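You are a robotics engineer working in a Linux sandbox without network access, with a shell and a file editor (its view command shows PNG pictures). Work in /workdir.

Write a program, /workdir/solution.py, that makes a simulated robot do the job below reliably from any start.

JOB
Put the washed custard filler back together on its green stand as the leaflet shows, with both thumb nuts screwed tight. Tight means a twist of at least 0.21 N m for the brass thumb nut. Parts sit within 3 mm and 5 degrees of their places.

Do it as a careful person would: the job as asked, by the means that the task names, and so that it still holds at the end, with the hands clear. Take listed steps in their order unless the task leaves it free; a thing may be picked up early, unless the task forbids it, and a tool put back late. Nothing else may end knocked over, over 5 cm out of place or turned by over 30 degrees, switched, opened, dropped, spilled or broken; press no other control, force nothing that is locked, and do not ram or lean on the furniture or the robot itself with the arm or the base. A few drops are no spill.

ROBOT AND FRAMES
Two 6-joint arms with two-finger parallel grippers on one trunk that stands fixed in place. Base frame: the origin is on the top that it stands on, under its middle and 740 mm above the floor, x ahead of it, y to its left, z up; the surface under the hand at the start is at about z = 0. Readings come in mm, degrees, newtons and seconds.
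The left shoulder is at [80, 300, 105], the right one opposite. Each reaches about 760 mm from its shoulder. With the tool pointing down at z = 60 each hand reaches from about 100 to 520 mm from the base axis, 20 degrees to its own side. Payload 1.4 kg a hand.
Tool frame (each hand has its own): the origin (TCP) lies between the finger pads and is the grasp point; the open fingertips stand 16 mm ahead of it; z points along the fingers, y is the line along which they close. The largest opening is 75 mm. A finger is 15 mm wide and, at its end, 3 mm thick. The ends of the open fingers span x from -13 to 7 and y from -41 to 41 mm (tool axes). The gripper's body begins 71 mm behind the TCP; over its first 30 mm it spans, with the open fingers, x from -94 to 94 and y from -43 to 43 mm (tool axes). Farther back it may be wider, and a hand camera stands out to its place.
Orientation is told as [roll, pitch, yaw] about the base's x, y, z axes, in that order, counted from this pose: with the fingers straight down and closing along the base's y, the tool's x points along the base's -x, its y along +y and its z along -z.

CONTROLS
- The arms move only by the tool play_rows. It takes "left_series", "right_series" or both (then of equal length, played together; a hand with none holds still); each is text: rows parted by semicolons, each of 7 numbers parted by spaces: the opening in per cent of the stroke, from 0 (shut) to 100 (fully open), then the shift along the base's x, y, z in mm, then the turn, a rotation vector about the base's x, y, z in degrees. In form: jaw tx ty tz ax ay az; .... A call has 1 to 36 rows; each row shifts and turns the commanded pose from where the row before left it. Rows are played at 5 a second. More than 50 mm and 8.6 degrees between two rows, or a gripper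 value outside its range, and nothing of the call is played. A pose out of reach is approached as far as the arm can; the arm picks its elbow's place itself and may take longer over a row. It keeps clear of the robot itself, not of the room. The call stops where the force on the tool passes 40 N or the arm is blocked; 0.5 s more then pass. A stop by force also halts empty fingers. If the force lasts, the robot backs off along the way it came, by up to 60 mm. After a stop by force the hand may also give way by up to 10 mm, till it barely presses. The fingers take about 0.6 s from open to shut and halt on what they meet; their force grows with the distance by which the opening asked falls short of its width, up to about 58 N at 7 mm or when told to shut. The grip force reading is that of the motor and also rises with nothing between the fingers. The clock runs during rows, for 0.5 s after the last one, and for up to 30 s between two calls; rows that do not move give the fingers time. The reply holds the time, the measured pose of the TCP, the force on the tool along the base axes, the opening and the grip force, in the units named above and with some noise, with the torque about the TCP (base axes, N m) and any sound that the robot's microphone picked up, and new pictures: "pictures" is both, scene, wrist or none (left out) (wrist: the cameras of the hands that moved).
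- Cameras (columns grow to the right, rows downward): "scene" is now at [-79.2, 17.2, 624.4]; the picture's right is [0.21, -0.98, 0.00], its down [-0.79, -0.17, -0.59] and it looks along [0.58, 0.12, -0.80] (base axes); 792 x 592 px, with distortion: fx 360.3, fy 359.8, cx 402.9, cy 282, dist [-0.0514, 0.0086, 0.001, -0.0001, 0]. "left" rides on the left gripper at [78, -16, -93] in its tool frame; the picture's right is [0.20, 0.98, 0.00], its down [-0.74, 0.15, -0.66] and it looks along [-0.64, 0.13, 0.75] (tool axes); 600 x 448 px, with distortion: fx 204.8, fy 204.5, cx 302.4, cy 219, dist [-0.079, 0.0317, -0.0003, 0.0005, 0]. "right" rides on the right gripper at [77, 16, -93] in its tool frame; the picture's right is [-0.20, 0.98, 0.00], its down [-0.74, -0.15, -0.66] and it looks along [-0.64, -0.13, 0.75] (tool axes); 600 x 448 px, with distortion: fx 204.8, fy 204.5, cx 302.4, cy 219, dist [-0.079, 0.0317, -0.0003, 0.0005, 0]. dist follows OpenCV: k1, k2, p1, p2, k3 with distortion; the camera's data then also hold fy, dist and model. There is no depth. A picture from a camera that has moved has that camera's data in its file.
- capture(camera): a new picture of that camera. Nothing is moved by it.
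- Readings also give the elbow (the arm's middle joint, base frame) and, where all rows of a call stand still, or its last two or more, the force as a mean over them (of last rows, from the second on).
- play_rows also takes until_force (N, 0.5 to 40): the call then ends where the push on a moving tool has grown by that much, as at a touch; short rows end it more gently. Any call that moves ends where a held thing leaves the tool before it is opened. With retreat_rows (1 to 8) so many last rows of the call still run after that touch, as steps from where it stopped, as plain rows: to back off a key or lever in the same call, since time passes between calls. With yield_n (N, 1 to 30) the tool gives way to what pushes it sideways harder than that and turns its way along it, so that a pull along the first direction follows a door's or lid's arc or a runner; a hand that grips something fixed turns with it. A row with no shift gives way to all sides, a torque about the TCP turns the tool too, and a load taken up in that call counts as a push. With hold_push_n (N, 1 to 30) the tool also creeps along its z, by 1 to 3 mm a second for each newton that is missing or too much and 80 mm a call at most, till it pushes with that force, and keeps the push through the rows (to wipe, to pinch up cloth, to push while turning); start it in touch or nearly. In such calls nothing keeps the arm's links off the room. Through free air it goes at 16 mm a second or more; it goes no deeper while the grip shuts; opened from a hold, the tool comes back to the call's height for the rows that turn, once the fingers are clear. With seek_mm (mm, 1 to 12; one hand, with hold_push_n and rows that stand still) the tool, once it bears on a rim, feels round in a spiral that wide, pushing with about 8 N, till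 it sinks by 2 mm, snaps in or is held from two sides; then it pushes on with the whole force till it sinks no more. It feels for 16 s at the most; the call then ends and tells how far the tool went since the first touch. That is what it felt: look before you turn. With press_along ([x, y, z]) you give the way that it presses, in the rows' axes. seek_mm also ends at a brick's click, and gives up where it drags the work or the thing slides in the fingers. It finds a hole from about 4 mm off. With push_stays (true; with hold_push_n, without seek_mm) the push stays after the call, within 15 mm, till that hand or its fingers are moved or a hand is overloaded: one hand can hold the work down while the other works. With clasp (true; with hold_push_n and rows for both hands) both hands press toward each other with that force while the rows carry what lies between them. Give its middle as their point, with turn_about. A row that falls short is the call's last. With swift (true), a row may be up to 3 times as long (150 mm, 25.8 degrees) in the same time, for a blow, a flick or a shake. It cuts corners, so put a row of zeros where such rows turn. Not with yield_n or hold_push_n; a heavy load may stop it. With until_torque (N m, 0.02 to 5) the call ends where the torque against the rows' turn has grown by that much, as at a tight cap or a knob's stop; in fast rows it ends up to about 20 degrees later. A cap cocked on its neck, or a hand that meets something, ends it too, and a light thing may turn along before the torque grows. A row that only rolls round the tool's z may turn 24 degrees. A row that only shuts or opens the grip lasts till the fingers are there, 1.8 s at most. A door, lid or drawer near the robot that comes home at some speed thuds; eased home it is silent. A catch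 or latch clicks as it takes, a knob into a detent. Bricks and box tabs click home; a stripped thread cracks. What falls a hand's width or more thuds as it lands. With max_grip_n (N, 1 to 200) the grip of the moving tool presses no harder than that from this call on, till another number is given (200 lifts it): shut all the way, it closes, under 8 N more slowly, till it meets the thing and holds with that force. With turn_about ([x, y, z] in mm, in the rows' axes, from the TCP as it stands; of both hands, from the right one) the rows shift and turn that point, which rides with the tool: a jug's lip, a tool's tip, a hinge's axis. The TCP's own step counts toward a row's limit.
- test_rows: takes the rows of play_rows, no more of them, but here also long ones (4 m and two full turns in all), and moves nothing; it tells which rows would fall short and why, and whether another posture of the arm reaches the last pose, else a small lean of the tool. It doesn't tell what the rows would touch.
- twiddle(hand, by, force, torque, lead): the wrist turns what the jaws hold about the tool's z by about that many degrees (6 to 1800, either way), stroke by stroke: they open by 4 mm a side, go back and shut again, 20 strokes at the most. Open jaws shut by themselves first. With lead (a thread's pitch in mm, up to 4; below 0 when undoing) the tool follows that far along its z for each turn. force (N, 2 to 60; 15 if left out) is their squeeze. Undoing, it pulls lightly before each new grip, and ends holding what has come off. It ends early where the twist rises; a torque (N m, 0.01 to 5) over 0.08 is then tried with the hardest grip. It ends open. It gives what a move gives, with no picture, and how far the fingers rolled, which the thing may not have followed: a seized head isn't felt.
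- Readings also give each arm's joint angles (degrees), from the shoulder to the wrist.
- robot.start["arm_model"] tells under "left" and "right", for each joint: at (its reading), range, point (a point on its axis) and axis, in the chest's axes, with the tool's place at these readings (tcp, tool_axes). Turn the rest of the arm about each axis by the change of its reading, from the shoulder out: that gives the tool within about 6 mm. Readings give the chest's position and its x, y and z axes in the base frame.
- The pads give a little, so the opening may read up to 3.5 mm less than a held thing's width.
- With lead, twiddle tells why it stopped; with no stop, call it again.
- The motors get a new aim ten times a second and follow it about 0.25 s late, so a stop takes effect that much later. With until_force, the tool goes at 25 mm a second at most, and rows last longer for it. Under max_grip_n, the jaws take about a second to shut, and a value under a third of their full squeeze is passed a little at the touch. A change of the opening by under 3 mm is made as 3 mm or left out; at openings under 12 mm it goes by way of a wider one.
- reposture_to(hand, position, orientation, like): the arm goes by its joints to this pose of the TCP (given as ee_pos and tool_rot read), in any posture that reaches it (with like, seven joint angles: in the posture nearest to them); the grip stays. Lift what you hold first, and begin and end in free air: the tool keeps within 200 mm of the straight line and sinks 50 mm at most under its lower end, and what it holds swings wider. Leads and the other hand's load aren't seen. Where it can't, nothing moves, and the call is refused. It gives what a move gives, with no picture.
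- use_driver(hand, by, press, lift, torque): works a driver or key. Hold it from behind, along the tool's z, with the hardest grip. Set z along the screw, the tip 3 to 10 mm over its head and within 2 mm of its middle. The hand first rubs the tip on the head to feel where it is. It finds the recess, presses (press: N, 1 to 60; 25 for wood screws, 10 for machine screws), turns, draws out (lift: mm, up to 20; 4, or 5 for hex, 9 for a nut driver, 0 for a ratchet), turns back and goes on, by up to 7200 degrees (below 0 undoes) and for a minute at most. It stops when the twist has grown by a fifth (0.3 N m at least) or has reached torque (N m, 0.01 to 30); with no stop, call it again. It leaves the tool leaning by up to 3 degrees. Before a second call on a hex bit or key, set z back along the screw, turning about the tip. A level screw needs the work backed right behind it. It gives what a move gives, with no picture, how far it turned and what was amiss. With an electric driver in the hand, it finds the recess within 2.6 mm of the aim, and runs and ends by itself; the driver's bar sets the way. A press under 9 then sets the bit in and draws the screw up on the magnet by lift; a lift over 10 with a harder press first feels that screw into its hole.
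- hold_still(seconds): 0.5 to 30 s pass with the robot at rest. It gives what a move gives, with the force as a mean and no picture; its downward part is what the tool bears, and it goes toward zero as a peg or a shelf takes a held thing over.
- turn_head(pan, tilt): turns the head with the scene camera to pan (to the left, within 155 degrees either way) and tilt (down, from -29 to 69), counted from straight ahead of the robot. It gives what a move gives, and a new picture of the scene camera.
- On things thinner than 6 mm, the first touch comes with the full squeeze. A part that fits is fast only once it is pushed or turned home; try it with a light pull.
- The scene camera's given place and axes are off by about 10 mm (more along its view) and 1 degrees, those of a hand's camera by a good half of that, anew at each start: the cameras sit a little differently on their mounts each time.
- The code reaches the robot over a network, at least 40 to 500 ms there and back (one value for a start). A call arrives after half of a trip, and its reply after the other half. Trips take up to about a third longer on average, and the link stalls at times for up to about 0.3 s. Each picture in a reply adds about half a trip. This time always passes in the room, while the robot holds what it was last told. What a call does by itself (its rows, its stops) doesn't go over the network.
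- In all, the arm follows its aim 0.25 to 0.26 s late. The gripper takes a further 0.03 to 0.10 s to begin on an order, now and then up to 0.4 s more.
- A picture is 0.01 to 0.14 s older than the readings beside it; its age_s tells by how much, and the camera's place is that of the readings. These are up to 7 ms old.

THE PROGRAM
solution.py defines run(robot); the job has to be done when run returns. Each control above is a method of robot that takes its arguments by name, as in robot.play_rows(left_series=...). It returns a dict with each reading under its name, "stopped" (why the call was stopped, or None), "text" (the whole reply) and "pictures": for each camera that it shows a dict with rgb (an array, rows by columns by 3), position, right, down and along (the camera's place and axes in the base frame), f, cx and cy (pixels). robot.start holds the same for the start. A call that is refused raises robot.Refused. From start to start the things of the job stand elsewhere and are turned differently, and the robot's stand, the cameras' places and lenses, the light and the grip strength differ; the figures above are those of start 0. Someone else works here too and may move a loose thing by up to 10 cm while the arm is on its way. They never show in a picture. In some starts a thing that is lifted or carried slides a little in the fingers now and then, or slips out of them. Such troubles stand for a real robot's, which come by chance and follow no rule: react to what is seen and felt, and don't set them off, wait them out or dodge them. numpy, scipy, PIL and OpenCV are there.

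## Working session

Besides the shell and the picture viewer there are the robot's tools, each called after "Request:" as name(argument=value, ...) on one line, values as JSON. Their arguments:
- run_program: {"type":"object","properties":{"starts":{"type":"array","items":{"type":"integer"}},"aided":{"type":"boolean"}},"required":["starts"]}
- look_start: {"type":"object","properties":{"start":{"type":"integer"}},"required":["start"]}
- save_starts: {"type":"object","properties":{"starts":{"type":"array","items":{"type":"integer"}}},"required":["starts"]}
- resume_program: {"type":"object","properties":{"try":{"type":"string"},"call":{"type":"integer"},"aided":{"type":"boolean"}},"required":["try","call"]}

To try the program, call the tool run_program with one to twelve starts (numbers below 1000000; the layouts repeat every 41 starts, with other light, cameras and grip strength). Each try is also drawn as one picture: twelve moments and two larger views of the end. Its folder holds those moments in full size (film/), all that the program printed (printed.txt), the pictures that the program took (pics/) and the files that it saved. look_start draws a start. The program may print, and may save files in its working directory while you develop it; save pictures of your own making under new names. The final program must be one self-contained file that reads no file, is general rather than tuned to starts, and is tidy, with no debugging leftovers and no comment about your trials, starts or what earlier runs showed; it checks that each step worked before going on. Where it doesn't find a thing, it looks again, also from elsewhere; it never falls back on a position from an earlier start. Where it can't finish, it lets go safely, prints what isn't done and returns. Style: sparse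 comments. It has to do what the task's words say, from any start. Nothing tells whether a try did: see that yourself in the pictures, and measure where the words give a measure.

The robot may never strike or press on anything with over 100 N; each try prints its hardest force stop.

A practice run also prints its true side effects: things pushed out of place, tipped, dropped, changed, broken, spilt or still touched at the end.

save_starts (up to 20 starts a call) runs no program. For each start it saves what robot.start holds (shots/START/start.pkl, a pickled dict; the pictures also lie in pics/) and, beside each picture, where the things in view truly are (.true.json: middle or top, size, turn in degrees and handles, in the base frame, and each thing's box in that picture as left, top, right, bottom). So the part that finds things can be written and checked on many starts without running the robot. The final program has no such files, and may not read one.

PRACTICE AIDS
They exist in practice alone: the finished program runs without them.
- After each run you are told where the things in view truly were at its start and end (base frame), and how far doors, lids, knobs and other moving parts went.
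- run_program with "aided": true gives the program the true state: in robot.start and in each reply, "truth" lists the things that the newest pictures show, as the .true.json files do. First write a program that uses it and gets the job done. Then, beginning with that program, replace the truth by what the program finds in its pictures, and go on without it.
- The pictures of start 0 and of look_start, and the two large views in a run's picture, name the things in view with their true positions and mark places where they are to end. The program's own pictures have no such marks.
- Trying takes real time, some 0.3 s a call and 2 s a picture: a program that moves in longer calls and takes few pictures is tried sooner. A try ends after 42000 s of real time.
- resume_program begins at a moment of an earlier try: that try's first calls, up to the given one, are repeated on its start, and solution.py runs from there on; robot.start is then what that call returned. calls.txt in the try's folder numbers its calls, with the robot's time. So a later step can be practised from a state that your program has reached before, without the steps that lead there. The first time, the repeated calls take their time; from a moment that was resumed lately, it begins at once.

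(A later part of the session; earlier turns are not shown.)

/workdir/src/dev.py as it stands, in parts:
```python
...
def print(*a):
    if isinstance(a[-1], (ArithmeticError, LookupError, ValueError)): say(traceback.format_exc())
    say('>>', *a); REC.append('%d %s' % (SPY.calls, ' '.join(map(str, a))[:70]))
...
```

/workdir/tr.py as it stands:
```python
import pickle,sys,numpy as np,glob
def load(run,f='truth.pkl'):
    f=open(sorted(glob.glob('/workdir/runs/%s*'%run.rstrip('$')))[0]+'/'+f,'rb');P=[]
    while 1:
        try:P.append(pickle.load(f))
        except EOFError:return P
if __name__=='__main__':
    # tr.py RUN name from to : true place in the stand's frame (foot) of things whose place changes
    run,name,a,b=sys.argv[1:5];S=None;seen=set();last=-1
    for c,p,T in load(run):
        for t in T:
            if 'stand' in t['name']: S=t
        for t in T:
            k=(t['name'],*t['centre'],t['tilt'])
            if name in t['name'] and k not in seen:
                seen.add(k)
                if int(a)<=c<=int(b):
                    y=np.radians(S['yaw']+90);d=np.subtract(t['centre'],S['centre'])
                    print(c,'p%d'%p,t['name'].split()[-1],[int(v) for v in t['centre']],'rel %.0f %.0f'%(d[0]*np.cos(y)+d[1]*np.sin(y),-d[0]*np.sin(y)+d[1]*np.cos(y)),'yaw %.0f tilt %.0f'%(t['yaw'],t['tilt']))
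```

Request:
run_program(starts=[410,412,413,418,422,423,425,428,431,437], aided=true)

```text
start 410: the program ran to its end; ended at 1499 s after 622 calls; force stops 0; side effects: none; picture: runs/071_start410/film.png
truly, at the start (base frame, mm): custard filler stand middle [315.0, 50.0, 84.0], turned -90.0 degrees; white nozzle middle [408.0, 368.0, 26.0], turned 17.0 degrees; white nozzle middle [209.0, 99.0, 26.0], turned -172.0 degrees; white nozzle middle [131.0, 104.0, 26.0], turned -152.0 degrees; blue gasket middle [255.0, -260.0, 18.0], turned -90.0 degrees; red valve middle [245.0, 420.0, 42.0], turned -90.0 degrees; red valve middle [245.0, 350.0, 42.0], turned -90.0 degrees; red valve middle [245.0, 280.0, 42.0], turned -90.0 degrees; amber barrel middle [355.0, 473.0, 31.0], turned 30.0 degrees; amber barrel middle [208.0, 32.0, 31.0], turned 175.0 degrees; amber barrel middle [167.0, 487.0, 31.0], turned -76.0 degrees; clamp plate middle [345.0, -260.0, 19.0], turned -90.0 degrees; wooden push bar middle [460.0, -266.0, 21.0], turned 52.0 degrees; black piston middle [490.0, -60.0, 44.0], turned -4.0 degrees; black piston middle [452.0, 250.0, 44.0], turned -57.0 degrees; black piston middle [461.0, 91.0, 44.0], turned 20.0 degrees
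truly, at the end (base frame, mm): custard filler stand middle [315.0, 50.0, 84.0], turned -90.0 degrees; blue gasket middle [315.0, 50.0, 82.0], turned -90.0 degrees; amber barrel middle [315.0, 51.0, 115.0], turned -46.0 degrees; amber barrel middle [315.0, -25.0, 115.0], turned 159.0 degrees; amber barrel middle [315.0, 127.0, 115.0], turned -121.0 degrees; clamp plate middle [315.0, 51.0, 149.0], turned -90.0 degrees; wooden push bar middle [315.0, 51.0, 197.0], turned 90.0 degrees; black piston middle [315.0, -25.0, 162.0], turned 11.0 degrees; black piston middle [315.0, 128.0, 162.0], turned -73.0 degrees; black piston middle [315.0, 51.0, 162.0], turned 32.0 degrees; brass thumb nut middle [315.0, 172.0, 160.0], turned 66.0 degrees; brass thumb nut middle [315.0, -72.0, 160.0], turned -87.0 degrees
622 The filler is together and both nuts are tight. cpu 86 wall 3511 rss 277

start 412: the program ran to its end; ended at 1695 s after 729 calls; force stops 0; side effects: none; picture: runs/071_start412/film.png
truly, at the start (base frame, mm): custard filler stand middle [357.0, 86.0, 84.0], turned -92.0 degrees; white nozzle middle [233.0, 226.0, 26.0], turned 178.0 degrees; white nozzle middle [151.0, 276.0, 26.0], turned -92.0 degrees; white nozzle middle [153.0, 427.0, 26.0], turned 143.0 degrees; blue gasket middle [305.0, -210.0, 18.0], turned -90.0 degrees; red valve middle [295.0, 470.0, 42.0], turned -90.0 degrees; red valve middle [295.0, 400.0, 42.0], turned -90.0 degrees; red valve middle [295.0, 330.0, 42.0], turned -90.0 degrees; amber barrel middle [523.0, 273.0, 31.0], turned 100.0 degrees; amber barrel middle [408.0, 291.0, 31.0], turned 145.0 degrees; amber barrel middle [164.0, 549.0, 31.0], turned 98.0 degrees; clamp plate middle [395.0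, -210.0, 19.0], turned -90.0 degrees; wooden push bar middle [549.0, -74.0, 9.0], turned 88.0 degrees; black piston middle [154.0, 171.0, 44.0], turned 138.0 degrees; black piston middle [534.0, 140.0, 44.0], turned -143.0 degrees; black piston middle [122.0, -38.0, 44.0], turned 20.0 degrees
truly, at the end (base frame, mm): custard filler stand middle [357.0, 86.0, 84.0], turned -92.0 degrees; blue gasket middle [357.0, 86.0, 82.0], turned -92.0 degrees; amber barrel middle [359.0, 162.0, 115.0], turned 67.0 degrees; amber barrel middle [357.0, 87.0, 115.0], turned 113.0 degrees; amber barrel middle [354.0, 10.0, 115.0], turned -24.0 degrees; clamp plate middle [357.0, 87.0, 149.0], turned -92.0 degrees; wooden push bar middle [357.0, 87.0, 197.0], turned 88.0 degrees; black piston middle [357.0, 87.0, 162.0], turned 122.0 degrees; black piston middle [359.0, 162.0, 162.0], turned -130.0 degrees; black piston middle [354.0, 10.0, 162.0], turned 48.0 degrees; brass thumb nut middle [362.0, 208.0, 160.0], turned -83.0 degrees; brass thumb nut middle [352.0, -36.0, 160.0], turned 108.0 degrees
176 the barrel is not where it was | 729 The filler is together and both nuts are tight. cpu 93 wall 3575 rss 277

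start 413: the program ran to its end; ended at 1539 s after 576 calls; force stops 0; side effects: none; picture: runs/071_start413/film.png
truly, at the start (base frame, mm): custard filler stand middle [367.0, 4.0, 84.0], turned -89.0 degrees; white nozzle middle [193.0, 185.0, 26.0], turned -61.0 degrees; white nozzle middle [482.0, 168.0, 26.0], turned -133.0 degrees; white nozzle middle [477.0, 8.0, 26.0], turned -113.0 degrees; blue gasket middle [305.0, -310.0, 18.0], turned -90.0 degrees; red valve middle [295.0, 370.0, 42.0], turned -90.0 degrees; red valve middle [295.0, 300.0, 42.0], turned -90.0 degrees; red valve middle [295.0, 230.0, 42.0], turned -90.0 degrees; amber barrel middle [433.0, 472.0, 31.0], turned 68.0 degrees; amber barrel middle [539.0, 359.0, 31.0], turned -7.0 degrees; amber barrel middle [216.0, 396.0, 31.0], turned 10.0 degrees; clamp plate middle [395.0, -310.0, 19.0], turned -90.0 degrees; wooden push bar middle [209.0, -228.0, 9.0], turned -56.0 degrees; black piston middle [459.0, 290.0, 44.0], turned -104.0 degrees; black piston middle [116.0, 87.0, 44.0], turned 50.0 degrees; black piston middle [162.0, -35.0, 44.0], turned 66.0 degrees
truly, at the end (base frame, mm): custard filler stand middle [366.0, 4.0, 84.0], turned -89.0 degrees; blue gasket middle [367.0, 4.0, 82.0], turned 91.0 degrees; amber barrel middle [367.0, 5.0, 115.0], turned 25.0 degrees; amber barrel middle [368.0, -72.0, 115.0], turned -66.0 degrees; amber barrel middle [365.0, 80.0, 115.0], turned -95.0 degrees; clamp plate middle [366.0, 4.0, 149.0], turned 91.0 degrees; wooden push bar middle [366.0, 4.0, 197.0], turned -89.0 degrees; black piston middle [366.0, 5.0, 162.0], turned -147.0 degrees; black piston middle [368.0, -73.0, 163.0], turned 6.0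 degrees; black piston middle [364.0, 80.0, 162.0], turned 112.0 degrees; brass thumb nut middle [369.0, -118.0, 160.0], turned 17.0 degrees; brass thumb nut middle [364.0, 126.0, 160.0], turned 97.0 degrees
576 The filler is together and both nuts are tight. cpu 89 wall 3259 rss 273

start 418: the program ran to its end; ended at 1720 s after 778 calls; force stops 0; side effects: none; picture: runs/071_start418/film.png
truly, at the start (base frame, mm): custard filler stand middle [277.0, -158.0, 84.0], turned -175.0 degrees; white nozzle middle [83.0, 153.0, 26.0], turned -104.0 degrees; white nozzle middle [543.0, 11.0, 26.0], turned 174.0 degrees; white nozzle middle [387.0, 76.0, 13.0], turned -56.0 degrees; blue gasket middle [305.0, -410.0, 18.0], turned -90.0 degrees; red valve middle [295.0, 270.0, 42.0], turned -90.0 degrees; red valve middle [295.0, 200.0, 42.0], turned -90.0 degrees; red valve middle [295.0, 130.0, 42.0], turned -90.0 degrees; amber barrel middle [399.0, 359.0, 31.0], turned -28.0 degrees; amber barrel middle [579.0, 169.0, 31.0], turned 169.0 degrees; amber barrel middle [150.0, 45.0, 31.0], turned -55.0 degrees; clamp plate middle [395.0, -410.0, 19.0], turned -90.0 degrees; wooden push bar middle [558.0, -466.0, 9.0], turned -168.0 degrees; black piston middle [531.0, -186.0, 44.0], turned 20.0 degrees; black piston middle [208.0, -299.0, 44.0], turned -40.0 degrees; black piston middle [469.0, -86.0, 44.0], turned 0.0 degrees
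truly, at the end (base frame, mm): custard filler stand middle [277.0, -158.0, 84.0], turned -175.0 degrees; blue gasket middle [276.0, -159.0, 82.0], turned 5.0 degrees; amber barrel middle [202.0, -165.0, 115.0], turned -158.0 degrees; amber barrel middle [352.0, -151.0, 115.0], turned 130.0 degrees; amber barrel middle [277.0, -159.0, 115.0], turned -79.0 degrees; clamp plate middle [277.0, -158.0, 149.0], turned 5.0 degrees; wooden push bar middle [277.0, -158.0, 197.0], turned -175.0 degrees; black piston middle [277.0, -159.0, 162.0], turned 41.0 degrees; black piston middle [352.0, -151.0, 162.0], turned -80.0 degrees; black piston middle [202.0, -165.0, 162.0], turned -24.0 degrees; brass thumb nut middle [398.0, -147.0, 160.0], turned -148.0 degrees; brass thumb nut middle [156.0, -170.0, 160.0], turned 25.0 degrees
172 the nozzle is not where it was | 778 The filler is together and both nuts are tight. cpu 173 wall 3363 rss 272

start 422: the program ran to its end; ended at 1505 s after 607 calls; force stops 1, the hardest at 82 N; side effects: none; picture: runs/071_start422/film.png
truly, at the start (base frame, mm): custard filler stand middle [349.0, 192.0, 84.0], turned -94.0 degrees; white nozzle middle [239.0, 449.0, 26.0], turned -95.0 degrees; white nozzle middle [191.0, 308.0, 26.0], turned 146.0 degrees; white nozzle middle [183.0, 113.0, 26.0], turned 99.0 degrees; blue gasket middle [305.0, -110.0, 18.0], turned -90.0 degrees; red valve middle [295.0, 570.0, 42.0], turned -90.0 degrees; red valve middle [295.0, 500.0, 42.0], turned -90.0 degrees; red valve middle [295.0, 430.0, 42.0], turned -90.0 degrees; amber barrel middle [86.0, 520.0, 31.0], turned 71.0 degrees; amber barrel middle [401.0, 436.0, 31.0], turned -168.0 degrees; amber barrel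 middle [556.0, 459.0, 31.0], turned -97.0 degrees; clamp plate middle [395.0, -110.0, 19.0], turned -90.0 degrees; wooden push bar middle [536.0, -156.0, 17.0], turned -55.0 degrees; black piston middle [239.0, 234.0, 44.0], turned 54.0 degrees; black piston middle [452.0, 69.0, 44.0], turned 6.0 degrees; black piston middle [545.0, 283.0, 44.0], turned 39.0 degrees
truly, at the end (base frame, mm): custard filler stand middle [349.0, 192.0, 84.0], turned -94.0 degrees; blue gasket middle [349.0, 191.0, 82.0], turned -94.0 degrees; amber barrel middle [348.0, 191.0, 115.0], turned -37.0 degrees; amber barrel middle [353.0, 267.0, 115.0], turned 145.0 degrees; amber barrel middle [343.0, 116.0, 115.0], turned -160.0 degrees; clamp plate middle [349.0, 191.0, 149.0], turned -94.0 degrees; wooden push bar middle [349.0, 191.0, 197.0], turned 86.0 degrees; black piston middle [348.0, 191.0, 162.0], turned 24.0 degrees; black piston middle [353.0, 267.0, 162.0], turned -27.0 degrees; black piston middle [343.0, 116.0, 163.0], turned 7.0 degrees; brass thumb nut middle [341.0, 70.0, 160.0], turned -104.0 degrees; brass thumb nut middle [356.0, 313.0, 160.0], turned -60.0 degrees
607 The filler is together and both nuts are tight. cpu 85 wall 3010 rss 275

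start 423: the program ran to its end; ended at 1938 s after 700 calls; force stops 0; side effects: none; picture: runs/071_start423/film.png
truly, at the start (base frame, mm): custard filler stand middle [248.0, 20.0, 84.0], turned 97.0 degrees; white nozzle middle [487.0, 134.0, 26.0], turned -140.0 degrees; white nozzle middle [400.0, 86.0, 26.0], turned 59.0 degrees; white nozzle middle [523.0, 287.0, 26.0], turned -31.0 degrees; blue gasket middle [255.0, -310.0, 18.0], turned -90.0 degrees; red valve middle [245.0, 370.0, 42.0], turned -90.0 degrees; red valve middle [245.0, 300.0, 42.0], turned -90.0 degrees; red valve middle [245.0, 230.0, 42.0], turned -90.0 degrees; amber barrel middle [247.0, 468.0, 31.0], turned 81.0 degrees; amber barrel middle [425.0, 411.0, 31.0], turned -80.0 degrees; amber barrel middle [157.0, 259.0, 31.0], turned -53.0 degrees; clamp plate middle [345.0, -310.0, 19.0], turned -90.0 degrees; wooden push bar middle [490.0, -97.0, 25.0], turned -91.0 degrees; black piston middle [110.0, 129.0, 44.0], turned -35.0 degrees; black piston middle [422.0, -41.0, 44.0], turned -26.0 degrees; black piston middle [420.0, -160.0, 44.0], turned -40.0 degrees
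truly, at the end (base frame, mm): custard filler stand middle [248.0, 20.0, 84.0], turned 97.0 degrees; blue gasket middle [248.0, 20.0, 82.0], turned -83.0 degrees; amber barrel middle [248.0, 21.0, 115.0], turned 29.0 degrees; amber barrel middle [258.0, -55.0, 115.0], turned -148.0 degrees; amber barrel middle [238.0, 95.0, 115.0], turned -122.0 degrees; clamp plate middle [248.0, 19.0, 149.0], turned 97.0 degrees; wooden push bar middle [248.0, 19.0, 197.0], turned -83.0 degrees; black piston middle [257.0, -56.0, 163.0], turned -73.0 degrees; black piston middle [238.0, 95.0, 162.0], turned -35.0 degrees; black piston middle [248.0, 20.0, 163.0], turned 13.0 degrees; brass thumb nut middle [232.0, 141.0, 160.0], turned -169.0 degrees; brass thumb nut middle [264.0, -101.0, 160.0], turned 78.0 degrees
24 the left hand has nowhere to look from | 700 The filler is together and both nuts are tight. cpu 108 wall 3444 rss 274

start 425: the program ran to its end; ended at 1663 s after 653 calls; force stops 0; side effects: none; picture: runs/071_start425/film.png
truly, at the start (base frame, mm): custard filler stand middle [420.0, 101.0, 84.0], turned 71.0 degrees; white nozzle middle [90.0, 154.0, 26.0], turned -92.0 degrees; white nozzle middle [471.0, 501.0, 26.0], turned -136.0 degrees; white nozzle middle [136.0, 421.0, 26.0], turned 133.0 degrees; blue gasket middle [305.0, -210.0, 18.0], turned -90.0 degrees; red valve middle [295.0, 470.0, 42.0], turned -90.0 degrees; red valve middle [295.0, 400.0, 42.0], turned -90.0 degrees; red valve middle [295.0, 330.0, 42.0], turned -90.0 degrees; amber barrel middle [240.0, 372.0, 31.0], turned 168.0 degrees; amber barrel middle [427.0, 316.0, 31.0], turned -91.0 degrees; amber barrel middle [505.0, 431.0, 31.0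], turned 133.0 degrees; clamp plate middle [395.0, -210.0, 19.0], turned -90.0 degrees; wooden push bar middle [576.0, -159.0, 18.0], turned 175.0 degrees; black piston middle [508.0, 301.0, 44.0], turned 20.0 degrees; black piston middle [235.0, 25.0, 44.0], turned 11.0 degrees; black piston middle [479.0, -223.0, 44.0], turned 169.0 degrees
truly, at the end (base frame, mm): custard filler stand middle [420.0, 101.0, 84.0], turned 71.0 degrees; blue gasket middle [420.0, 101.0, 82.0], turned -109.0 degrees; amber barrel middle [420.0, 100.0, 115.0], turned 161.0 degrees; amber barrel middle [445.0, 174.0, 115.0], turned -158.0 degrees; amber barrel middle [395.0, 29.0, 115.0], turned 54.0 degrees; clamp plate middle [420.0, 101.0, 149.0], turned -109.0 degrees; wooden push bar middle [420.0, 101.0, 197.0], turned -109.0 degrees; black piston middle [445.0, 173.0, 162.0], turned 1.0 degrees; black piston middle [419.0, 100.0, 162.0], turned 37.0 degrees; black piston middle [395.0, 28.0, 162.0], turned -166.0 degrees; brass thumb nut middle [460.0, 216.0, 160.0], turned -177.0 degrees; brass thumb nut middle [380.0, -15.0, 160.0], turned -47.0 degrees
608 the bar is not in the fingers | 653 The filler is together and both nuts are tight. cpu 98 wall 3484 rss 277

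start 428: the program ran to its end; ended at 1541 s after 534 calls; force stops 0; side effects: none; picture: runs/071_start428/film.png
truly, at the start (base frame, mm): custard filler stand middle [352.0, 84.0, 84.0], turned -89.0 degrees; white nozzle middle [275.0, 263.0, 26.0], turned -100.0 degrees; white nozzle middle [286.0, 553.0, 26.0], turned 116.0 degrees; white nozzle middle [224.0, 144.0, 26.0], turned -53.0 degrees; blue gasket middle [305.0, -210.0, 18.0], turned -90.0 degrees; red valve middle [295.0, 470.0, 42.0], turned -90.0 degrees; red valve middle [295.0, 400.0, 42.0], turned -90.0 degrees; red valve middle [295.0, 330.0, 42.0], turned -90.0 degrees; amber barrel middle [452.0, 370.0, 31.0], turned -64.0 degrees; amber barrel middle [170.0, 218.0, 31.0], turned 137.0 degrees; amber barrel middle [459.0, 138.0, 31.0], turned -176.0 degrees; clamp plate middle [395.0, -210.0, 19.0], turned -90.0 degrees; wooden push bar middle [516.0, -288.0, 9.0], turned -130.0 degrees; black piston middle [488.0, 220.0, 44.0], turned 29.0 degrees; black piston middle [509.0, 292.0, 44.0], turned -90.0 degrees; black piston middle [470.0, 0.0, 44.0], turned -67.0 degrees
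truly, at the end (base frame, mm): custard filler stand middle [352.0, 84.0, 84.0], turned -89.0 degrees; blue gasket middle [352.0, 84.0, 82.0], turned -89.0 degrees; amber barrel middle [353.0, 8.0, 115.0], turned -138.0 degrees; amber barrel middle [353.0, 85.0, 115.0], turned 92.0 degrees; amber barrel middle [351.0, 161.0, 115.0], turned 140.0 degrees; clamp plate middle [352.0, 84.0, 149.0], turned -89.0 degrees; wooden push bar middle [352.0, 84.0, 197.0], turned -89.0 degrees; black piston middle [352.0, 84.0, 162.0], turned 28.0 degrees; black piston middle [351.0, 161.0, 162.0], turned -119.0 degrees; black piston middle [352.0, 8.0, 162.0], turned -81.0 degrees; brass thumb nut middle [351.0, 206.0, 160.0], turned 170.0 degrees; brass thumb nut middle [354.0, -38.0, 160.0], turned -3.0 degrees
534 The filler is together and both nuts are tight. cpu 83 wall 2997 rss 274

start 431: the program ran to its end; ended at 1897 s after 736 calls; force stops 0; side effects: none; picture: runs/071_start431/film.png
truly, at the start (base frame, mm): custard filler stand middle [347.0, 14.0, 84.0], turned -90.0 degrees; white nozzle middle [380.0, 473.0, 26.0], turned 16.0 degrees; white nozzle middle [120.0, 136.0, 26.0], turned -97.0 degrees; white nozzle middle [538.0, 247.0, 26.0], turned -145.0 degrees; blue gasket middle [305.0, -310.0, 18.0], turned -90.0 degrees; red valve middle [295.0, 370.0, 42.0], turned -90.0 degrees; red valve middle [295.0, 300.0, 42.0], turned -90.0 degrees; red valve middle [295.0, 230.0, 42.0], turned -90.0 degrees; amber barrel middle [237.0, 229.0, 31.0], turned 116.0 degrees; amber barrel middle [527.0, 347.0, 31.0], turned 170.0 degrees; amber barrel middle [203.0, 101.0, 31.0], turned -25.0 degrees; clamp plate middle [395.0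, -310.0, 19.0], turned -90.0 degrees; wooden push bar middle [558.0, -343.0, 9.0], turned 80.0 degrees; black piston middle [447.0, 133.0, 44.0], turned 12.0 degrees; black piston middle [508.0, -147.0, 44.0], turned -99.0 degrees; black piston middle [410.0, 292.0, 44.0], turned 71.0 degrees
truly, at the end (base frame, mm): custard filler stand middle [347.0, 14.0, 84.0], turned -90.0 degrees; blue gasket middle [347.0, 13.0, 82.0], turned -90.0 degrees; amber barrel middle [347.0, 90.0, 115.0], turned 71.0 degrees; amber barrel middle [347.0, 14.0, 115.0], turned 122.0 degrees; amber barrel middle [348.0, -62.0, 115.0], turned -55.0 degrees; clamp plate middle [348.0, 14.0, 149.0], turned 90.0 degrees; wooden push bar middle [347.0, 13.0, 197.0], turned 90.0 degrees; black piston middle [346.0, 90.0, 162.0], turned 43.0 degrees; black piston middle [348.0, -62.0, 162.0], turned -69.0 degrees; black piston middle [347.0, 14.0, 162.0], turned 26.0 degrees; brass thumb nut middle [347.0, 136.0, 160.0], turned 119.0 degrees; brass thumb nut middle [348.0, -108.0, 160.0], turned 177.0 degrees
708 the bar is not in the fingers | 736 The filler is together and both nuts are tight. cpu 104 wall 3919 rss 278

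start 437: the program ran to its end; ended at 1814 s after 613 calls; force stops 0; side effects: none; picture: runs/071_start437/film.png
truly, at the start (base frame, mm): custard filler stand middle [350.0, 176.0, 84.0], turned -86.0 degrees; white nozzle middle [469.0, 379.0, 26.0], turned 167.0 degrees; white nozzle middle [77.0, 434.0, 13.0], turned 176.0 degrees; white nozzle middle [225.0, 123.0, 26.0], turned -74.0 degrees; blue gasket middle [255.0, -160.0, 18.0], turned -90.0 degrees; red valve middle [245.0, 520.0, 42.0], turned -90.0 degrees; red valve middle [245.0, 450.0, 42.0], turned -90.0 degrees; red valve middle [245.0, 380.0, 42.0], turned -90.0 degrees; amber barrel middle [84.0, 560.0, 31.0], turned 110.0 degrees; amber barrel middle [276.0, 633.0, 31.0], turned 39.0 degrees; amber barrel middle [136.0, 180.0, 31.0], turned 174.0 degrees; clamp plate middle [345.0, -160.0, 19.0], turned -90.0 degrees; wooden push bar middle [515.0, -188.0, 17.0], turned 143.0 degrees; black piston middle [565.0, 428.0, 44.0], turned -27.0 degrees; black piston middle [497.0, 78.0, 44.0], turned -107.0 degrees; black piston middle [442.0, -38.0, 44.0], turned -113.0 degrees
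truly, at the end (base frame, mm): custard filler stand middle [350.0, 176.0, 84.0], turned -86.0 degrees; blue gasket middle [350.0, 176.0, 82.0], turned -86.0 degrees; amber barrel middle [349.0, 176.0, 115.0], turned 10.0 degrees; amber barrel middle [355.0, 101.0, 115.0], turned -17.0 degrees; amber barrel middle [344.0, 253.0, 115.0], turned 148.0 degrees; clamp plate middle [350.0, 176.0, 149.0], turned -86.0 degrees; wooden push bar middle [350.0, 176.0, 197.0], turned -87.0 degrees; black piston middle [354.0, 101.0, 162.0], turned -68.0 degrees; black piston middle [345.0, 253.0, 162.0], turned -57.0 degrees; black piston middle [349.0, 177.0, 162.0], turned -109.0 degrees; brass thumb nut middle [342.0, 298.0, 160.0], turned 27.0 degrees; brass thumb nut middle [358.0, 54.0, 160.0], turned -113.0 degrees
28 the left hand has nowhere to look from | 613 The filler is together and both nuts are tight. cpu 254 wall 3509 rss 277
```

```bash
cd /workdir; cp -r src src_old71; grep -n '!!' runs/071_start422/log.txt | cut -c1-400; cat pl.py; grep -c '!!' runs/071_*/log.txt
```

```text
117:[579 1426s p109] !! play_rows stopped in row 3 (left hand): the force on the tool passed its limit at 82 N (the readings are from after the stop); the commanded pose is now the measured one {}
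from tr import load
import numpy as np,sys
np.set_printoptions(precision=1,suppress=True,linewidth=200)
for p in load(sys.argv[1],'plays.pkl'):
    if int(sys.argv[2])<=p['call']<=int(sys.argv[3]): print(p['call'],p['side'],p['held'],p['q'].round().astype(int),(p['aim']-p['q']),p['force'].round().astype(int),p['foot'][:3,3],p['ok'])
runs/071_start410/log.txt:0
runs/071_start412/log.txt:0
runs/071_start413/log.txt:0
runs/071_start418/log.txt:0
runs/071_start422/log.txt:1
runs/071_start423/log.txt:0
runs/071_start425/log.txt:1
runs/071_start428/log.txt:0
runs/071_start431/log.txt:1
runs/071_start437/log.txt:0
```

```bash
cd /workdir && cat src/p4_rig.py | sed -n '/^class Arm/,$p'
```

```text
class Arm:
    """Moves in joint space and feeds forward the sag and friction of each joint."""

    SLACK = np.array([.35, 1.05, 1.25, .9, .65, .85])
    STIFFNESS = np.array([1.4, 1.4, 1.4, .17, .17, .087])
    # Degrees without load, and per N m of the arm's own weight.
    SAG = np.array([[0, .06, 0, .13, 0, 0], [0, .04, 0, .59, .38, 0]])
    FRICTION = np.array([[.35, .42, .27, .58, .73, .74], [0, .09, .09, 0, .49, 0]])
    CENTRES = (0, 0, 130), (120, 0, 55), (0, 0, -30), (-44, 0, -110)

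    def __init__(self, robot, name, calibration):
        self.robot, self.name, self.side, self.calibration = robot, name, SIDES[name], calibration
        self.jaw, self.held, self.grip, self.taken = 75., None, None, None
        self.trim, self.ways = np.zeros((3, 6)), np.zeros(6, int)
        self.verdicts, self.snags = {}, 0
        self.read(robot.start)
        self.anchor()

    def anchor(self, asked=None, short=None):
        """After a stop the robot aims at where the tool is; after a row that fell short by so many
        millimetres and degrees, at a pose that much nearer to it than the one asked."""
        self.sent = forward(self.side, self.q)
        if short:
            d = offset(self.sent, asked).reshape(2, 3)
            self.sent = nudge(asked, (d.T * np.minimum(1, np.float64(short) / (length(d) + 1e-6))).T.ravel())
        self.aim, self.unsure = joints(self.side, self.sent, True), 1.5

    def read(self, reply):
        self.reply = reply
        R = Rotation.from_euler('xyz', reply[self.name + '_tool_rot'], degrees=True).as_matrix()
        self.q = joints(self.side, pose(reply[self.name + '_ee_pos'], R @ FLIP), True)
        self.opening = reply[self.name + '_opening']
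        self.force = np.array(reply[self.name + '_ft_force'])
        self.moment = np.array(reply[self.name + '_moment'])

    def pull(self):
        return (self.aim - self.q) / self.SLACK

    def angles(self):
        return self.q + self.calibration.error(self.side, self.pull())

    def tool(self):
        return self.reach(self.angles())

    def reach(self, q):
        return self.calibration.base(self.side) @ forward(self.side, q)

    def solve(self, M):
        return joints(self.side, inverse(self.calibration.base(self.side)) @ M)

    def limits(self):
        shift = self.calibration.error(self.side, 0)
        return Q_MIN + shift, Q_MAX + shift

    def room(self, q):
        low, high = self.limits()
        return np.nan_to_num(np.minimum(q - low, high - q).min(-1), nan=-90)

    def stretched(self, M):
        """Whether the arm is so straight at these tool poses that its errors are not the usual ones."""
        q = self.solve(M)
        return ~(abs(joints(self.side, M) - q).max(-1) < 8) | (q[..., 2] < 30)

    def within(self, q):
        low, high = self.limits()
        return q.clip(low + 2, high - 2)

    def outward(self, X):
        d = (X - [60, 300 * self.side, 0]) * [1, 1, 0]
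        return d / length(d)[..., None]

    def leaned(self, tools, angles, pivot, rolled):
        """Tool poses leaned outward about a point of the tool; if rolled, only along the line of the grip."""
        R = tools[:, :3, :3]
        point = tools[:, :3, 3] + R @ pivot
        way = self.outward(point)
        if rolled:
            way = R[:, :, 1] * np.sign((R[:, :, 1] * way).sum(1))[:, None]
        tools = tools.copy()
        tools[:, :3, :3] = turn(np.cross(way, UP) * np.reshape(angles, (-1, 1))) @ R
        tools[:, :3, 3] = point - tools[:, :3, :3] @ pivot
        return tools

    def eased(self, M, most, pivot=PAD, rolled=False):
        """M, leaned as little as it takes to be in reach."""
        angles = np.arange(0, most + .1, .5)
        tools = self.leaned(np.tile(M, (len(angles), 1, 1)), angles, pivot, rolled)
        return tools[self.room(self.solve(tools)).clip(None, 2).argmax()]

    def span(self):
        return self.opening if self.held else self.jaw

    def hand(self, M, opening):
        return [(fingers(round(opening)), M), (PALM, M), (camera(self.side), M)]

    def bodies(self, q=None, opening=None):
        *frames, M = self.calibration.base(self.side) @ links(self.side, self.angles() if q is None else q)
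        return self.hand(M, self.opening if opening is None else opening) + list(zip(LINKS, frames))

    def play(self, aims=(), still=0, jaw=None, picture=False, **options):
        """Sends joint aims as rows, whose shifts count in tenths of a millimetre; tells whether they all ran.
        A new opening of the jaws is reached first."""
        start, ran, stride = self.q, True, 2 if options.get('swift') else 1
        rows, self.jaw = ([], self.jaw) if jaw is None else ([self.aim] * 2, jaw)
        aims = np.clip([self.aim, *aims], Q_MIN, Q_MAX)
        if not np.isfinite(aims).all():
            raise Trouble('a move is out of reach')
        for before, aim in zip(aims, aims[1:]):
            d = offset(forward(self.side, aim), forward(self.side, before)) / stride
            rows.extend(np.linspace(before, aim, int(max(length(d[:3]) / 44, length(d[3:]) / 7.8)) + 2)[1:])
        rows += [aims[-1]] * still
        while rows and ran:
            series, asked = [], [self.sent]
            for aim in rows[:36]:
                d = offset(forward(self.side, aim), asked[-1])
                d = np.r_[d[:3].round(1), d[3:].round(2)]
                series.append(row(self.jaw, d))
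                asked.append(nudge(asked[-1], d))
            rows = rows[36:]
            self.read(self.robot.play_rows(**{self.name + '_series': ';'.join(series)}, **options,
                                           pictures='wrist' if picture and not rows else 'none'))
            self.aim, self.sent = aim, asked[-1]
            notes = [str(note) for key, note in self.reply.items() if 'out of reach' in key]
            short = re.search(r'row (\d+):.*? by ([\d.]+) mm and ([\d.]+)', ' '.join(notes))
            ran = not self.reply['stopped'] and not notes
            if short and not self.reply['stopped']:
                self.anchor(asked[int(short[1])], short.groups()[1:])
            elif not ran:
                self.anchor()
        self.calibration.moved(self.side, abs(self.q - start).max())
        return ran

    def allowed(self, path, first=0, poses=()):
        """Whether the robot's guard would let the joints follow a path, from that step of it on, and the tool
        then stand at these poses. It goes by the fingers as they are now."""
        aims = [*self.aims(path), *(self.solve(M) - self.calibration.error(self.side, 0) for M in poses)]
        if not np.isfinite(aims).all():
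            return False
        stops = [self.sent, *(forward(self.side, aim) for aim in np.clip(aims, Q_MIN, Q_MAX))]
        series = ';'.join(row(self.jaw, offset(b, a)) for a, b in zip(stops, stops[1:]))
        short = re.search(r'fall short: row ([\d, ]+)', self.robot.test_rows(**{self.name + '_series': series})['text'])
        return not short or int(short[1].split(',')[-1]) <= first

    def guarded(self):
        return 'would meet' in self.reply.get('text', '')

    def lag(self, q):
        """Sag and friction of each joint in a posture."""
        heights = [sum(map(apply, links(self.side, q + .01 * e), self.CENTRES))[2] for e in np.eye(7, 6)]
        torque = .981 * np.degrees(np.subtract(heights[:6], heights[6]))
        return self.SAG[0] + self.SAG[1] * torque, self.FRICTION[0] + self.FRICTION[1] * abs(torque)

    def aims(self, path, push=0.):
        """Aims that make the joints follow a path of true angles."""
        path = np.asarray(path)
        steps = np.diff(np.vstack([self.angles(), path]), axis=0)
        ways = np.sign(steps).astype(int) * (abs(steps) > .012)
        for k in range(1, len(ways)):
            ways[k] = np.where(ways[k], ways[k], ways[k - 1])
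        sag, friction = np.swapaxes([self.lag(q) for q in path], 0, 1)
        lead = sag + friction * ways + self.trim[ways, range(6)]
        lead += [self.bend(*step) for step in zip(path, np.broadcast_to(push, len(path)))]
        self.ways = ways[-1]
        return path - self.calibration.error(self.side, lead / self.SLACK) + lead

    def bend(self, q, push=0.):
        """How far the aims must lead to carry the load and push down with so many newtons."""
        point, lift = PAD, -push
        if self.held:
            point, lift = apply(self.grip, self.held.shape.centre), lift + WEIGHTS.get(self.held.kind, 0)
        if not lift:
            return np.zeros(6)
        heights = [apply(forward(self.side, q + .01 * e), point)[2] for e in np.eye(7, 6)]
        return np.degrees(np.subtract(heights[:6], heights[6])) * lift / 10 / self.STIFFNESS

    def follow(self, path, still=1, **options):
        """Follows a path through free air; tells whether the arm got to its end. What it misses by
        corrects the pose that the robot is believed to aim at."""
        if not self.play(self.aims(path), still, **options):
            return False
        miss = offset(forward(self.side, self.angles()), forward(self.side, np.clip(path[-1], *self.limits())))
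        if length(miss[:3]) > 16 + 6 * self.unsure:
            self.unsure += 1.5
            return False
        gain = self.unsure / (self.unsure + .8)
        sent = nudge(self.sent, gain * miss)
        if self.room(path[-1]) > 1.5 and np.isfinite(joints(self.side, sent)).all():
            self.sent, self.aim, self.unsure = sent, joints(self.side, sent), (1 - gain) * self.unsure + .003
        return True

    def straight(self, A, B, step):
        d = offset(B, A)
        n = int(max(length(d[:3]), 3 * length(d[3:])) / step) + 1
        path = self.solve(np.array([nudge(A, d * k) for k in np.linspace(0, 1, n + 1)[1:]]))
        if self.room(path).min() < min(self.room(self.angles()), -3):
            raise Trouble('a straight move is out of reach')
        return path

    def swing(self, stops):
        """A path through joint-space stops that starts and ends gently."""
        stops = np.array(stops)
        cost = [max(*abs(b - a) / 6, length(offset(forward(self.side, b), forward(self.side, a))[:3]) / 32, 1e-3)
                for a, b in zip(stops, stops[1:])]
        along = np.r_[0, np.cumsum(cost)]
        t = np.linspace(0, 1, int(1.3 * along[-1]) + 4)[1:]
        t = (.35 * t + .65 * t * t * (3 - 2 * t)) * along[-1]
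        return np.transpose([np.interp(t, along, column) for column in stops.T])

    def run_up(self, M):
        """Joint angles from which every joint comes onto M the way that it goes on downwards."""
        goal = self.solve(M)
        down = self.solve(shifted(M, -5 * UP)) - goal
        down /= max(1, abs(down).max() / 2.5)
        return goal - np.where(abs(down) > .05, np.sign(down), 1) * np.maximum(abs(down), .7), goal

    def approach(self, M):
        start, goal = self.run_up(M)
        if not self.room(goal) > -3:
            raise Trouble('a place is out of reach')
        back = np.linspace(self.angles(), start, int(abs(start - self.angles()).max() / 1.5) + 3)[1:]
        return [*back, *np.linspace(start, goal, 6)]

    def settle(self, M, tolerance, tries=3, picture=False):
        """Brings the pads to M, coming from above, and trims the aims till they land near enough."""
        for _ in range(tries):
            path = self.approach(M)
            if not (self.follow(path, picture=picture) or self.guarded() and self.follow(path[-2:], picture=picture)):
                raise Trouble(f'the {self.name} hand has met something')
            self.trim[self.ways, range(6)] += .5 / (self.unsure + .8) * (path[-1] - self.angles()).clip(-1, 1)
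            miss = apply(self.tool(), PAD) - apply(M, PAD)
            if length(miss[:2]) < tolerance and abs(miss[2]) < 1 + tolerance:
                break
        self.suspect(M, 3)

    def suspect(self, M, usual):
        """Landing unusually far from M hints that the guard has changed the robot's aim without a word."""
        self.unsure += max(length(offset(self.tool(), M)[:3]) - usual, 0) / 4

    def set_jaw(self, opening, force=200):
        for _ in range(2):
            if self.play(still=1 if opening else 3, jaw=opening, max_grip_n=force):
                break

    def picture(self):
        if self.name not in self.reply.get('pictures', {}):
            self.play(still=1, picture=True)
        return self.reply['pictures'][self.name]

    def eye(self):
        """The camera's present pose as a function of the calibration."""
        q, pull, known = self.q, self.pull(), self.calibration
        side = self.side
        return lambda x: known.base(side, x) @ forward(side, q + known.error(side, pull, x)) @ known.mount(side, x)

    def relax(self):
        """Takes back the part of the aim that presses on something."""
        sag, friction = self.lag(self.q)
        rest = self.q + sag + self.bend(self.q)
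        rest += np.clip(self.aim - rest, -friction / 2, friction / 2)
        self.play(np.linspace(self.aim, rest, int(abs(rest - self.aim).max()) + 2)[1:])

    def shift(self, M, step=1.5, still=1, **options):
        """Moves straight to M where something may be touched on the way."""
        return self.play(self.aims(self.straight(self.tool(), M, step)), still, **options)
```

```bash
cd /workdir && sed -n 108,128p runs/071_start422/log.txt | cut -c1-200; python pl.py 071_start422 568 584; grep '!!' runs/071_start425/log.txt runs/071_start431/log.txt | cut -c1-300; grep -h 'passed its limit' runs/0[5-7]*/log.txt | cut -c1-140 | head -30
```

```text
[538 1336s p104] gauge True [0.65 0.81 0.33] jump [ 3.82 -0.89 -0.57 -0.18 -0.43 -0.01] stand [347.04 196.59] 177.31
[542 1346s p104] pick ('piston', 'left', [453.0, 77.0, -2.0], '17')
[543 1350s p105] gauge True [0.83 0.92 0.45] jump [ 2.58 -0.75  0.76 -0.05 -0.35 -0.11] stand [347.05 196.57] 177.32
[545 1358s p105] enter ('piston', array([-0.2, -0.3,  0. ]))
[555 1373s p105] push True
[558 1379s p106]    q piston True [0.73 0.69 0.74]
[558 1379s p106] on_seat ('piston', -76.0, -0.1)
[566 1400s p108] pick ('piston', 'left', [236.0, 238.0, -2.0], '24')
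[570 1413s p109] enter ('piston', array([-0.1,  0. , -0. ]))
[579 1426s p109] !! play_rows stopped in row 3 (left hand): the force on the tool passed its limit at 82 N (the readings are from after the stop); the commanded pose is now the measured one {}
[579 1426s p109] push False
[582 1432s p110]    q piston True [0.76 0.75 0.69]
[582 1432s p110] on_seat ('piston', 0.0, -0.5)
[582 1432s p110] checkpoint piston
[593 1465s p113] pick ('bar', 'right', [541.0, -160.0, 5.0], '54/16')
[599 1485s p117] enter ('bar', array([ 0.9, -0.3, -0. ]))
[603 1491s p117] push True
[606 1498s p118]    q bar True [0.74 0.4  0.96]
[606 1498s p118] on_seat ('bar', 0.0, 0.7)
[606 1498s p118] checkpoint bar
[607 1504s p118] >> The filler is together and both nuts are tight.
568 1 piston [23 -5 87 69 92  1] [ 0.5 -1.6  1.3 -1.3  0.9  0.7] [3 1 1] [  0.3  -0.4 156.2] True
569 1 piston [23 -8 92 65 92  1] [ 0.3 -0.1  1.  -0.8  0.5  0.4] [1 0 0] [ -0.2   0.1 148.5] True
570 1 piston [22 -6 93 65 91  1] [-0.3  0.9 -0.7  1.5 -0.5 -0.6] [-3  0 -2] [ -0.2   0.2 138.5] True
571 1 piston [23 -8 95 63 92  1] [0.5 0.5 1.5 0.9 1.  0.7] [1 1 6] [ -0.4   0.8 138.3] True
572 1 piston [23 -8 95 63 92  1] [-0.1  1.2  2.5  2.1  1.  -0.1] [1 0 9] [  0.2   1.7 138.1] True
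573 1 piston [22 -8 95 63 91  1] [-0.3  2.   3.3  3.4  1.2 -0.8] [ 1 -1 13] [  0.7   1.4 137.8] True
574 1 piston [23 -8 95 63 91  1] [-0.   2.9  4.   4.9  1.3 -0.8] [ 0 -1 17] [  1.2   2.  137.7] True
575 1 piston [22 -8 95 63 91  1] [-0.4  3.6  4.7  6.1  1.3 -0.7] [ 0 -1 19] [  2.7   1.9 136.9] True
576 1 piston [23 -7 95 63 91  1] [-0.5  3.8  5.7  7.1  1.2  0.3] [ 0  0 20] [  4.1   1.9 133.8] True
577 1 piston [22 -8 96 63 91  1] [-0.4  4.   5.6  7.3  1.2 -1.2] [ 1 -1 22] [  3.5   1.5 132.3] True
578 1 piston [22 -8 96 62 91  1] [-0.4  4.   5.7  7.3  1.4 -0.9] [ 1  0 23] [  3.1   1.7 131.8] True
579 1 piston [23 -5 96 62 91  1] [ 0.  0.  0. -0.  0.  0.] [1 0 5] [  1.9   0.2 116.8] False
580 1 piston [22 -5 96 62 91  1] [ 0.2  0.  -0.   0.1  0.1  0.1] [-1  0  4] [  1.4  -0.3 116.9] True
581 1 piston [23 -5 96 62 91  1] [-0.   0.  -0.   0.1  0.2 -0. ] [1 0 2] [  2.    1.4 116.9] True
582 1 None [23  0 78 77 91  1] [ 0.1  0.6 -2.   0.7  0.   0. ] [-2  0 -3] [ -0.    1.3 226.1] True
583 1 None [  0 -43  90  37  89  -3] [ 0.6  0.5 -0.1 -2.1  0.6 -0.9] [ 0 -2  1] [  47.4 -105.8  458.6] True
584 -1 None [ 29  43  52  73 135  82] [ 1.1  1.  -1.6  2.3  3.   1.9] [-4 -3 -2] [-207.9  330.   111.5] True
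runs/071_start425/log.txt:[608 1539s p116] !! play_rows stopped in row 6 (right hand): the held thing left the tool; the commanded pose is now the measured one {}
runs/071_start431/log.txt:[708 1815s p157] !! play_rows stopped in row 16 (right hand): the held thing left the tool; the commanded pose is now the measured one {}
[159 520s p50] !! play_rows stopped in row 10 (right hand): the force on the tool passed its limit at 40 N (the readings are from after the 
[541 1402s p110] !! play_rows stopped in row 9 (left hand): the force on the tool passed its limit at 50 N (the readings are from after the 
[579 1426s p109] !! play_rows stopped in row 3 (left hand): the force on the tool passed its limit at 82 N (the readings are from after the 
```

```bash
cd /workdir && cat > pp.py <<'E'
from tr import load
import numpy as np,sys,glob,os
kind=sys.argv[1]
for d in sorted(sum((glob.glob(f'runs/{p}*') for p in sys.argv[2:]),[])):
    run=os.path.basename(d)
    try: P=load(run,'plays.pkl')
    except Exception as e: continue
    seq=[];out=[]
    for p in P:
        if p['held']==kind and p['foot'][2,3]<(141 if kind=='piston' else 200) and abs(p['foot'][0,3])<8: seq.append(f"{p['force'][2]:.0f}@{p['foot'][2,3]:.0f}"); y=p['foot'][1,3]
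        elif seq: out.append(f'y{y:.0f}: '+' '.join(seq)); seq=[]
    for o in out: print(run[:3],run[9:],o)
E
python pp.py piston 071 066 | cut -c1-150; grep -h -B3 'passed its limit' runs/0[5-6]*/log.txt | cut -c1-140
```

```text
066 165 y-2: 1@130 3@121 4@121 8@121 12@122 16@121 19@120 22@118 26@115 18@120 25@115 25@115 6@120 -1@121 -1@121
066 165 y75: 6@139 5@139 7@138 11@134 10@132 12@131 12@131 12@123 15@118 14@118 4@118 -0@118
066 165 y-78: 5@139 6@139 9@137 7@137 11@131 10@126 8@122 10@119 10@118 4@118 1@118
066 173 y76: 3@137 5@137 6@131 6@131 8@118 11@117 6@117 1@117 -1@117
066 173 y-75: 1@133 2@123 4@117 4@117 1@117 1@117
066 173 y-1: 2@130 2@118 2@118 3@118 1@118
066 174 y75: 7@139 6@139 10@139 11@134 13@133 14@129 14@126 15@124 15@121 15@119 15@118 4@118 2@119
066 174 y-0: 5@139 6@139 8@138 11@132 11@129 11@125 11@121 11@119 10@119 4@118 1@118
066 174 y-76: 2@141 4@141 9@141 10@138 11@137 10@135 12@134 13@126 13@122 11@120 13@120 17@118 20@118 5@119 2@119
066 178 y-2: -1@135 3@127 1@122 4@118 2@118 2@118 1@118
066 178 y-76: 1@133 2@119 4@118 2@118 2@118 1@118
066 178 y75: 5@138 6@139 8@137 8@134 9@132 9@132 10@127 10@120 16@119 12@118 4@118 1@118
066 183 y2: 0@128 3@118 4@118 1@118 -1@118
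066 183 y77: 2@141 2@139 3@137 5@137 7@130 7@125 5@120 12@118 7@118 4@118 0@118
066 183 y-77: 0@133 1@122 5@118 2@118 1@118 0@118
066 184 y-75: 6@138 6@138 9@138 9@132 11@131 12@129 10@127 12@124 11@121 11@120 11@117 12@117 3@117 -1@117
066 184 y-1: 5@139 5@139 9@137 8@134 9@132 9@133 9@127 11@121 11@118 10@118 5@118 2@118
066 184 y76: 1@141 1@131 2@119 4@118 1@118 2@118
066 186 y72: 6@139 6@138 8@132 7@127 7@123 8@118 7@118 4@118 2@118
066 186 y-76: 4@139 6@139 7@139 13@139 16@138 12@118 18@117 18@117 5@118 2@117
066 186 y1: 1@134 2@123 2@118 4@118 3@117 0@117
066 187 y77: 6@139 4@138 7@136 8@134 8@132 5@132 10@127 11@123 10@118 10@117 10@118 2@117 -0@118
066 187 y1: 1@135 0@125 2@118 3@118 2@118 2@118
066 187 y-76: 6@139 6@139 7@133 7@131 8@128 8@124 8@120 6@119 8@118 3@118 -0@118
066 189 y0: 2@136 1@126 3@118 4@118 2@118 1@118
066 189 y-75: 5@138 5@138 7@134 9@132 9@131 8@122 12@118 9@118 4@118 2@118
066 189 y77: 0@133 1@123 5@119 1@118 2@118 1@118
071 410 y-76: 1@132 1@121 5@118 2@117 -1@117 -1@117
071 410 y79: 2@141 7@139 7@139 10@138 11@133 11@129 14@127 11@127 13@118 12@118 4@118 1@118
071 410 y-1: 1@141 6@139 4@139 10@138 11@135 11@133 13@132 14@128 14@125 14@120 13@118 15@117 4@118 -0@118
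071 412 y-78: 2@141 3@138 6@138 7@133 8@129 6@124 5@121 6@118 5@118 3@118 1@118
071 412 y73: 5@139 6@139 8@137 10@136 11@132 10@130 12@128 11@127 12@118 16@118 4@118 -0@119
071 412 y-0: 4@139 5@139 7@134 8@131 6@129 9@128 10@119 13@119 5@118 1@119
071 413 y76: 0@132 2@119 3@118 2@118 0@118
071 413 y-1: 4@139 6@139 8@138 10@132 12@132 11@118 14@118 3@118 0@118
071 413 y-76: 6@138 5@138 6@134 7@130 7@124 8@118 5@118 4@118 1@118
071 418 y-0: 1@132 2@121 5@118 0@118 -2@118 -1@118
071 418 y78: 4@138 5@138 8@139 10@132 12@133 11@124 15@118 16@118 2@118 0@118
071 418 y-76: 0@135 0@125 4@118 4@118 2@118 0@118
071 422 y76: 3@138 5@136 6@136 7@130 4@124 5@118 9@118 3@118 -1@117
071 422 y-77: 5@138 6@138 8@133 9@131 9@129 8@127 9@125 9@124 11@117 8@117 5@117 2@117
071 422 y1: -2@138 6@138 9@138 13@138 17@138 19@137 20@134 22@132 23@132 5@117 4@117 2@117
071 423 y-75: 5@139 6@139 7@134 8@132 10@131 9@131 10@124 10@118 5@118 2@118 -0@118
071 423 y2: 2@139 6@138 8@134 8@132 11@132 11@126 7@119 12@117 10@117 4@118 0@118
071 423 y77: 1@134 1@123 5@118 3@118 2@118 1@118
071 425 y-76: 4@139 3@139 7@137 6@134 6@132 6@132 8@123 12@118 7@118 1@118 -1@118
071 425 y0: 0@132 1@119 4@118 2@118 2@118 0@118
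071 425 y75: 5@140 5@139 10@139 12@137 11@134 12@133 12@132 15@127 14@123 14@119 15@117 12@117 0@118 -0@118
071 428 y74: 6@139 7@139 8@138 11@133 12@132 13@124 14@118 14@118 3@118 1@118
071 428 y0: 1@134 1@123 4@118 2@118 4@118 1@118
071 428 y-76: 2@140 0@129 3@119 4@119 7@118 1@118 1@119
071 431 y-75: 6@139 5@139 8@138 11@131 10@129 9@127 11@124 8@123 9@120 10@117 11@117 4@117 -0@117
071 431 y-1: 2@134 -0@122 5@118 1@117 0@117 -0@117
071 431 y77: 0@133 1@123 4@118 3@118 -1@118 -0@118
071 437 y-76: 5@139 5@139 9@139 11@137 10@133 13@133 14@128 12@124 12@120 21@118 15@119 0@118 -1@118
071 437 y76: 1@133 1@123 6@119 2@118 2@118 -0@118
071 437 y-1: 2@131 0@120 4@119 2@118 4@118 1@118
[156 511s p50] !! play_rows stopped in row 4 (right hand): the arm was blocked (hand on something outside); the commanded pose is now the me
[157 514s p50] !! play_rows stopped in row 10 (right hand): the arm was blocked (hand on something outside); the commanded pose is now the m
[158 517s p50] !! play_rows stopped in row 10 (right hand): the arm was blocked (hand on something outside); the commanded pose is now the m
[159 520s p50] !! play_rows stopped in row 10 (right hand): the force on the tool passed its limit at 40 N (the readings are from after the 
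--
[527 1370s p109] pick ('piston', 'left', [490.0, 94.0, 16.0], '90')
[531 1386s p110] enter ('piston', array([-0.1, -0.1, -0. ]))
[540 1399s p110] !! play_rows stopped in row 4 (left hand): the arm was blocked; the commanded pose is now the measured one {}
[541 1402s p110] !! play_rows stopped in row 9 (left hand): the force on the tool passed its limit at 50 N (the readings are from after the 
```

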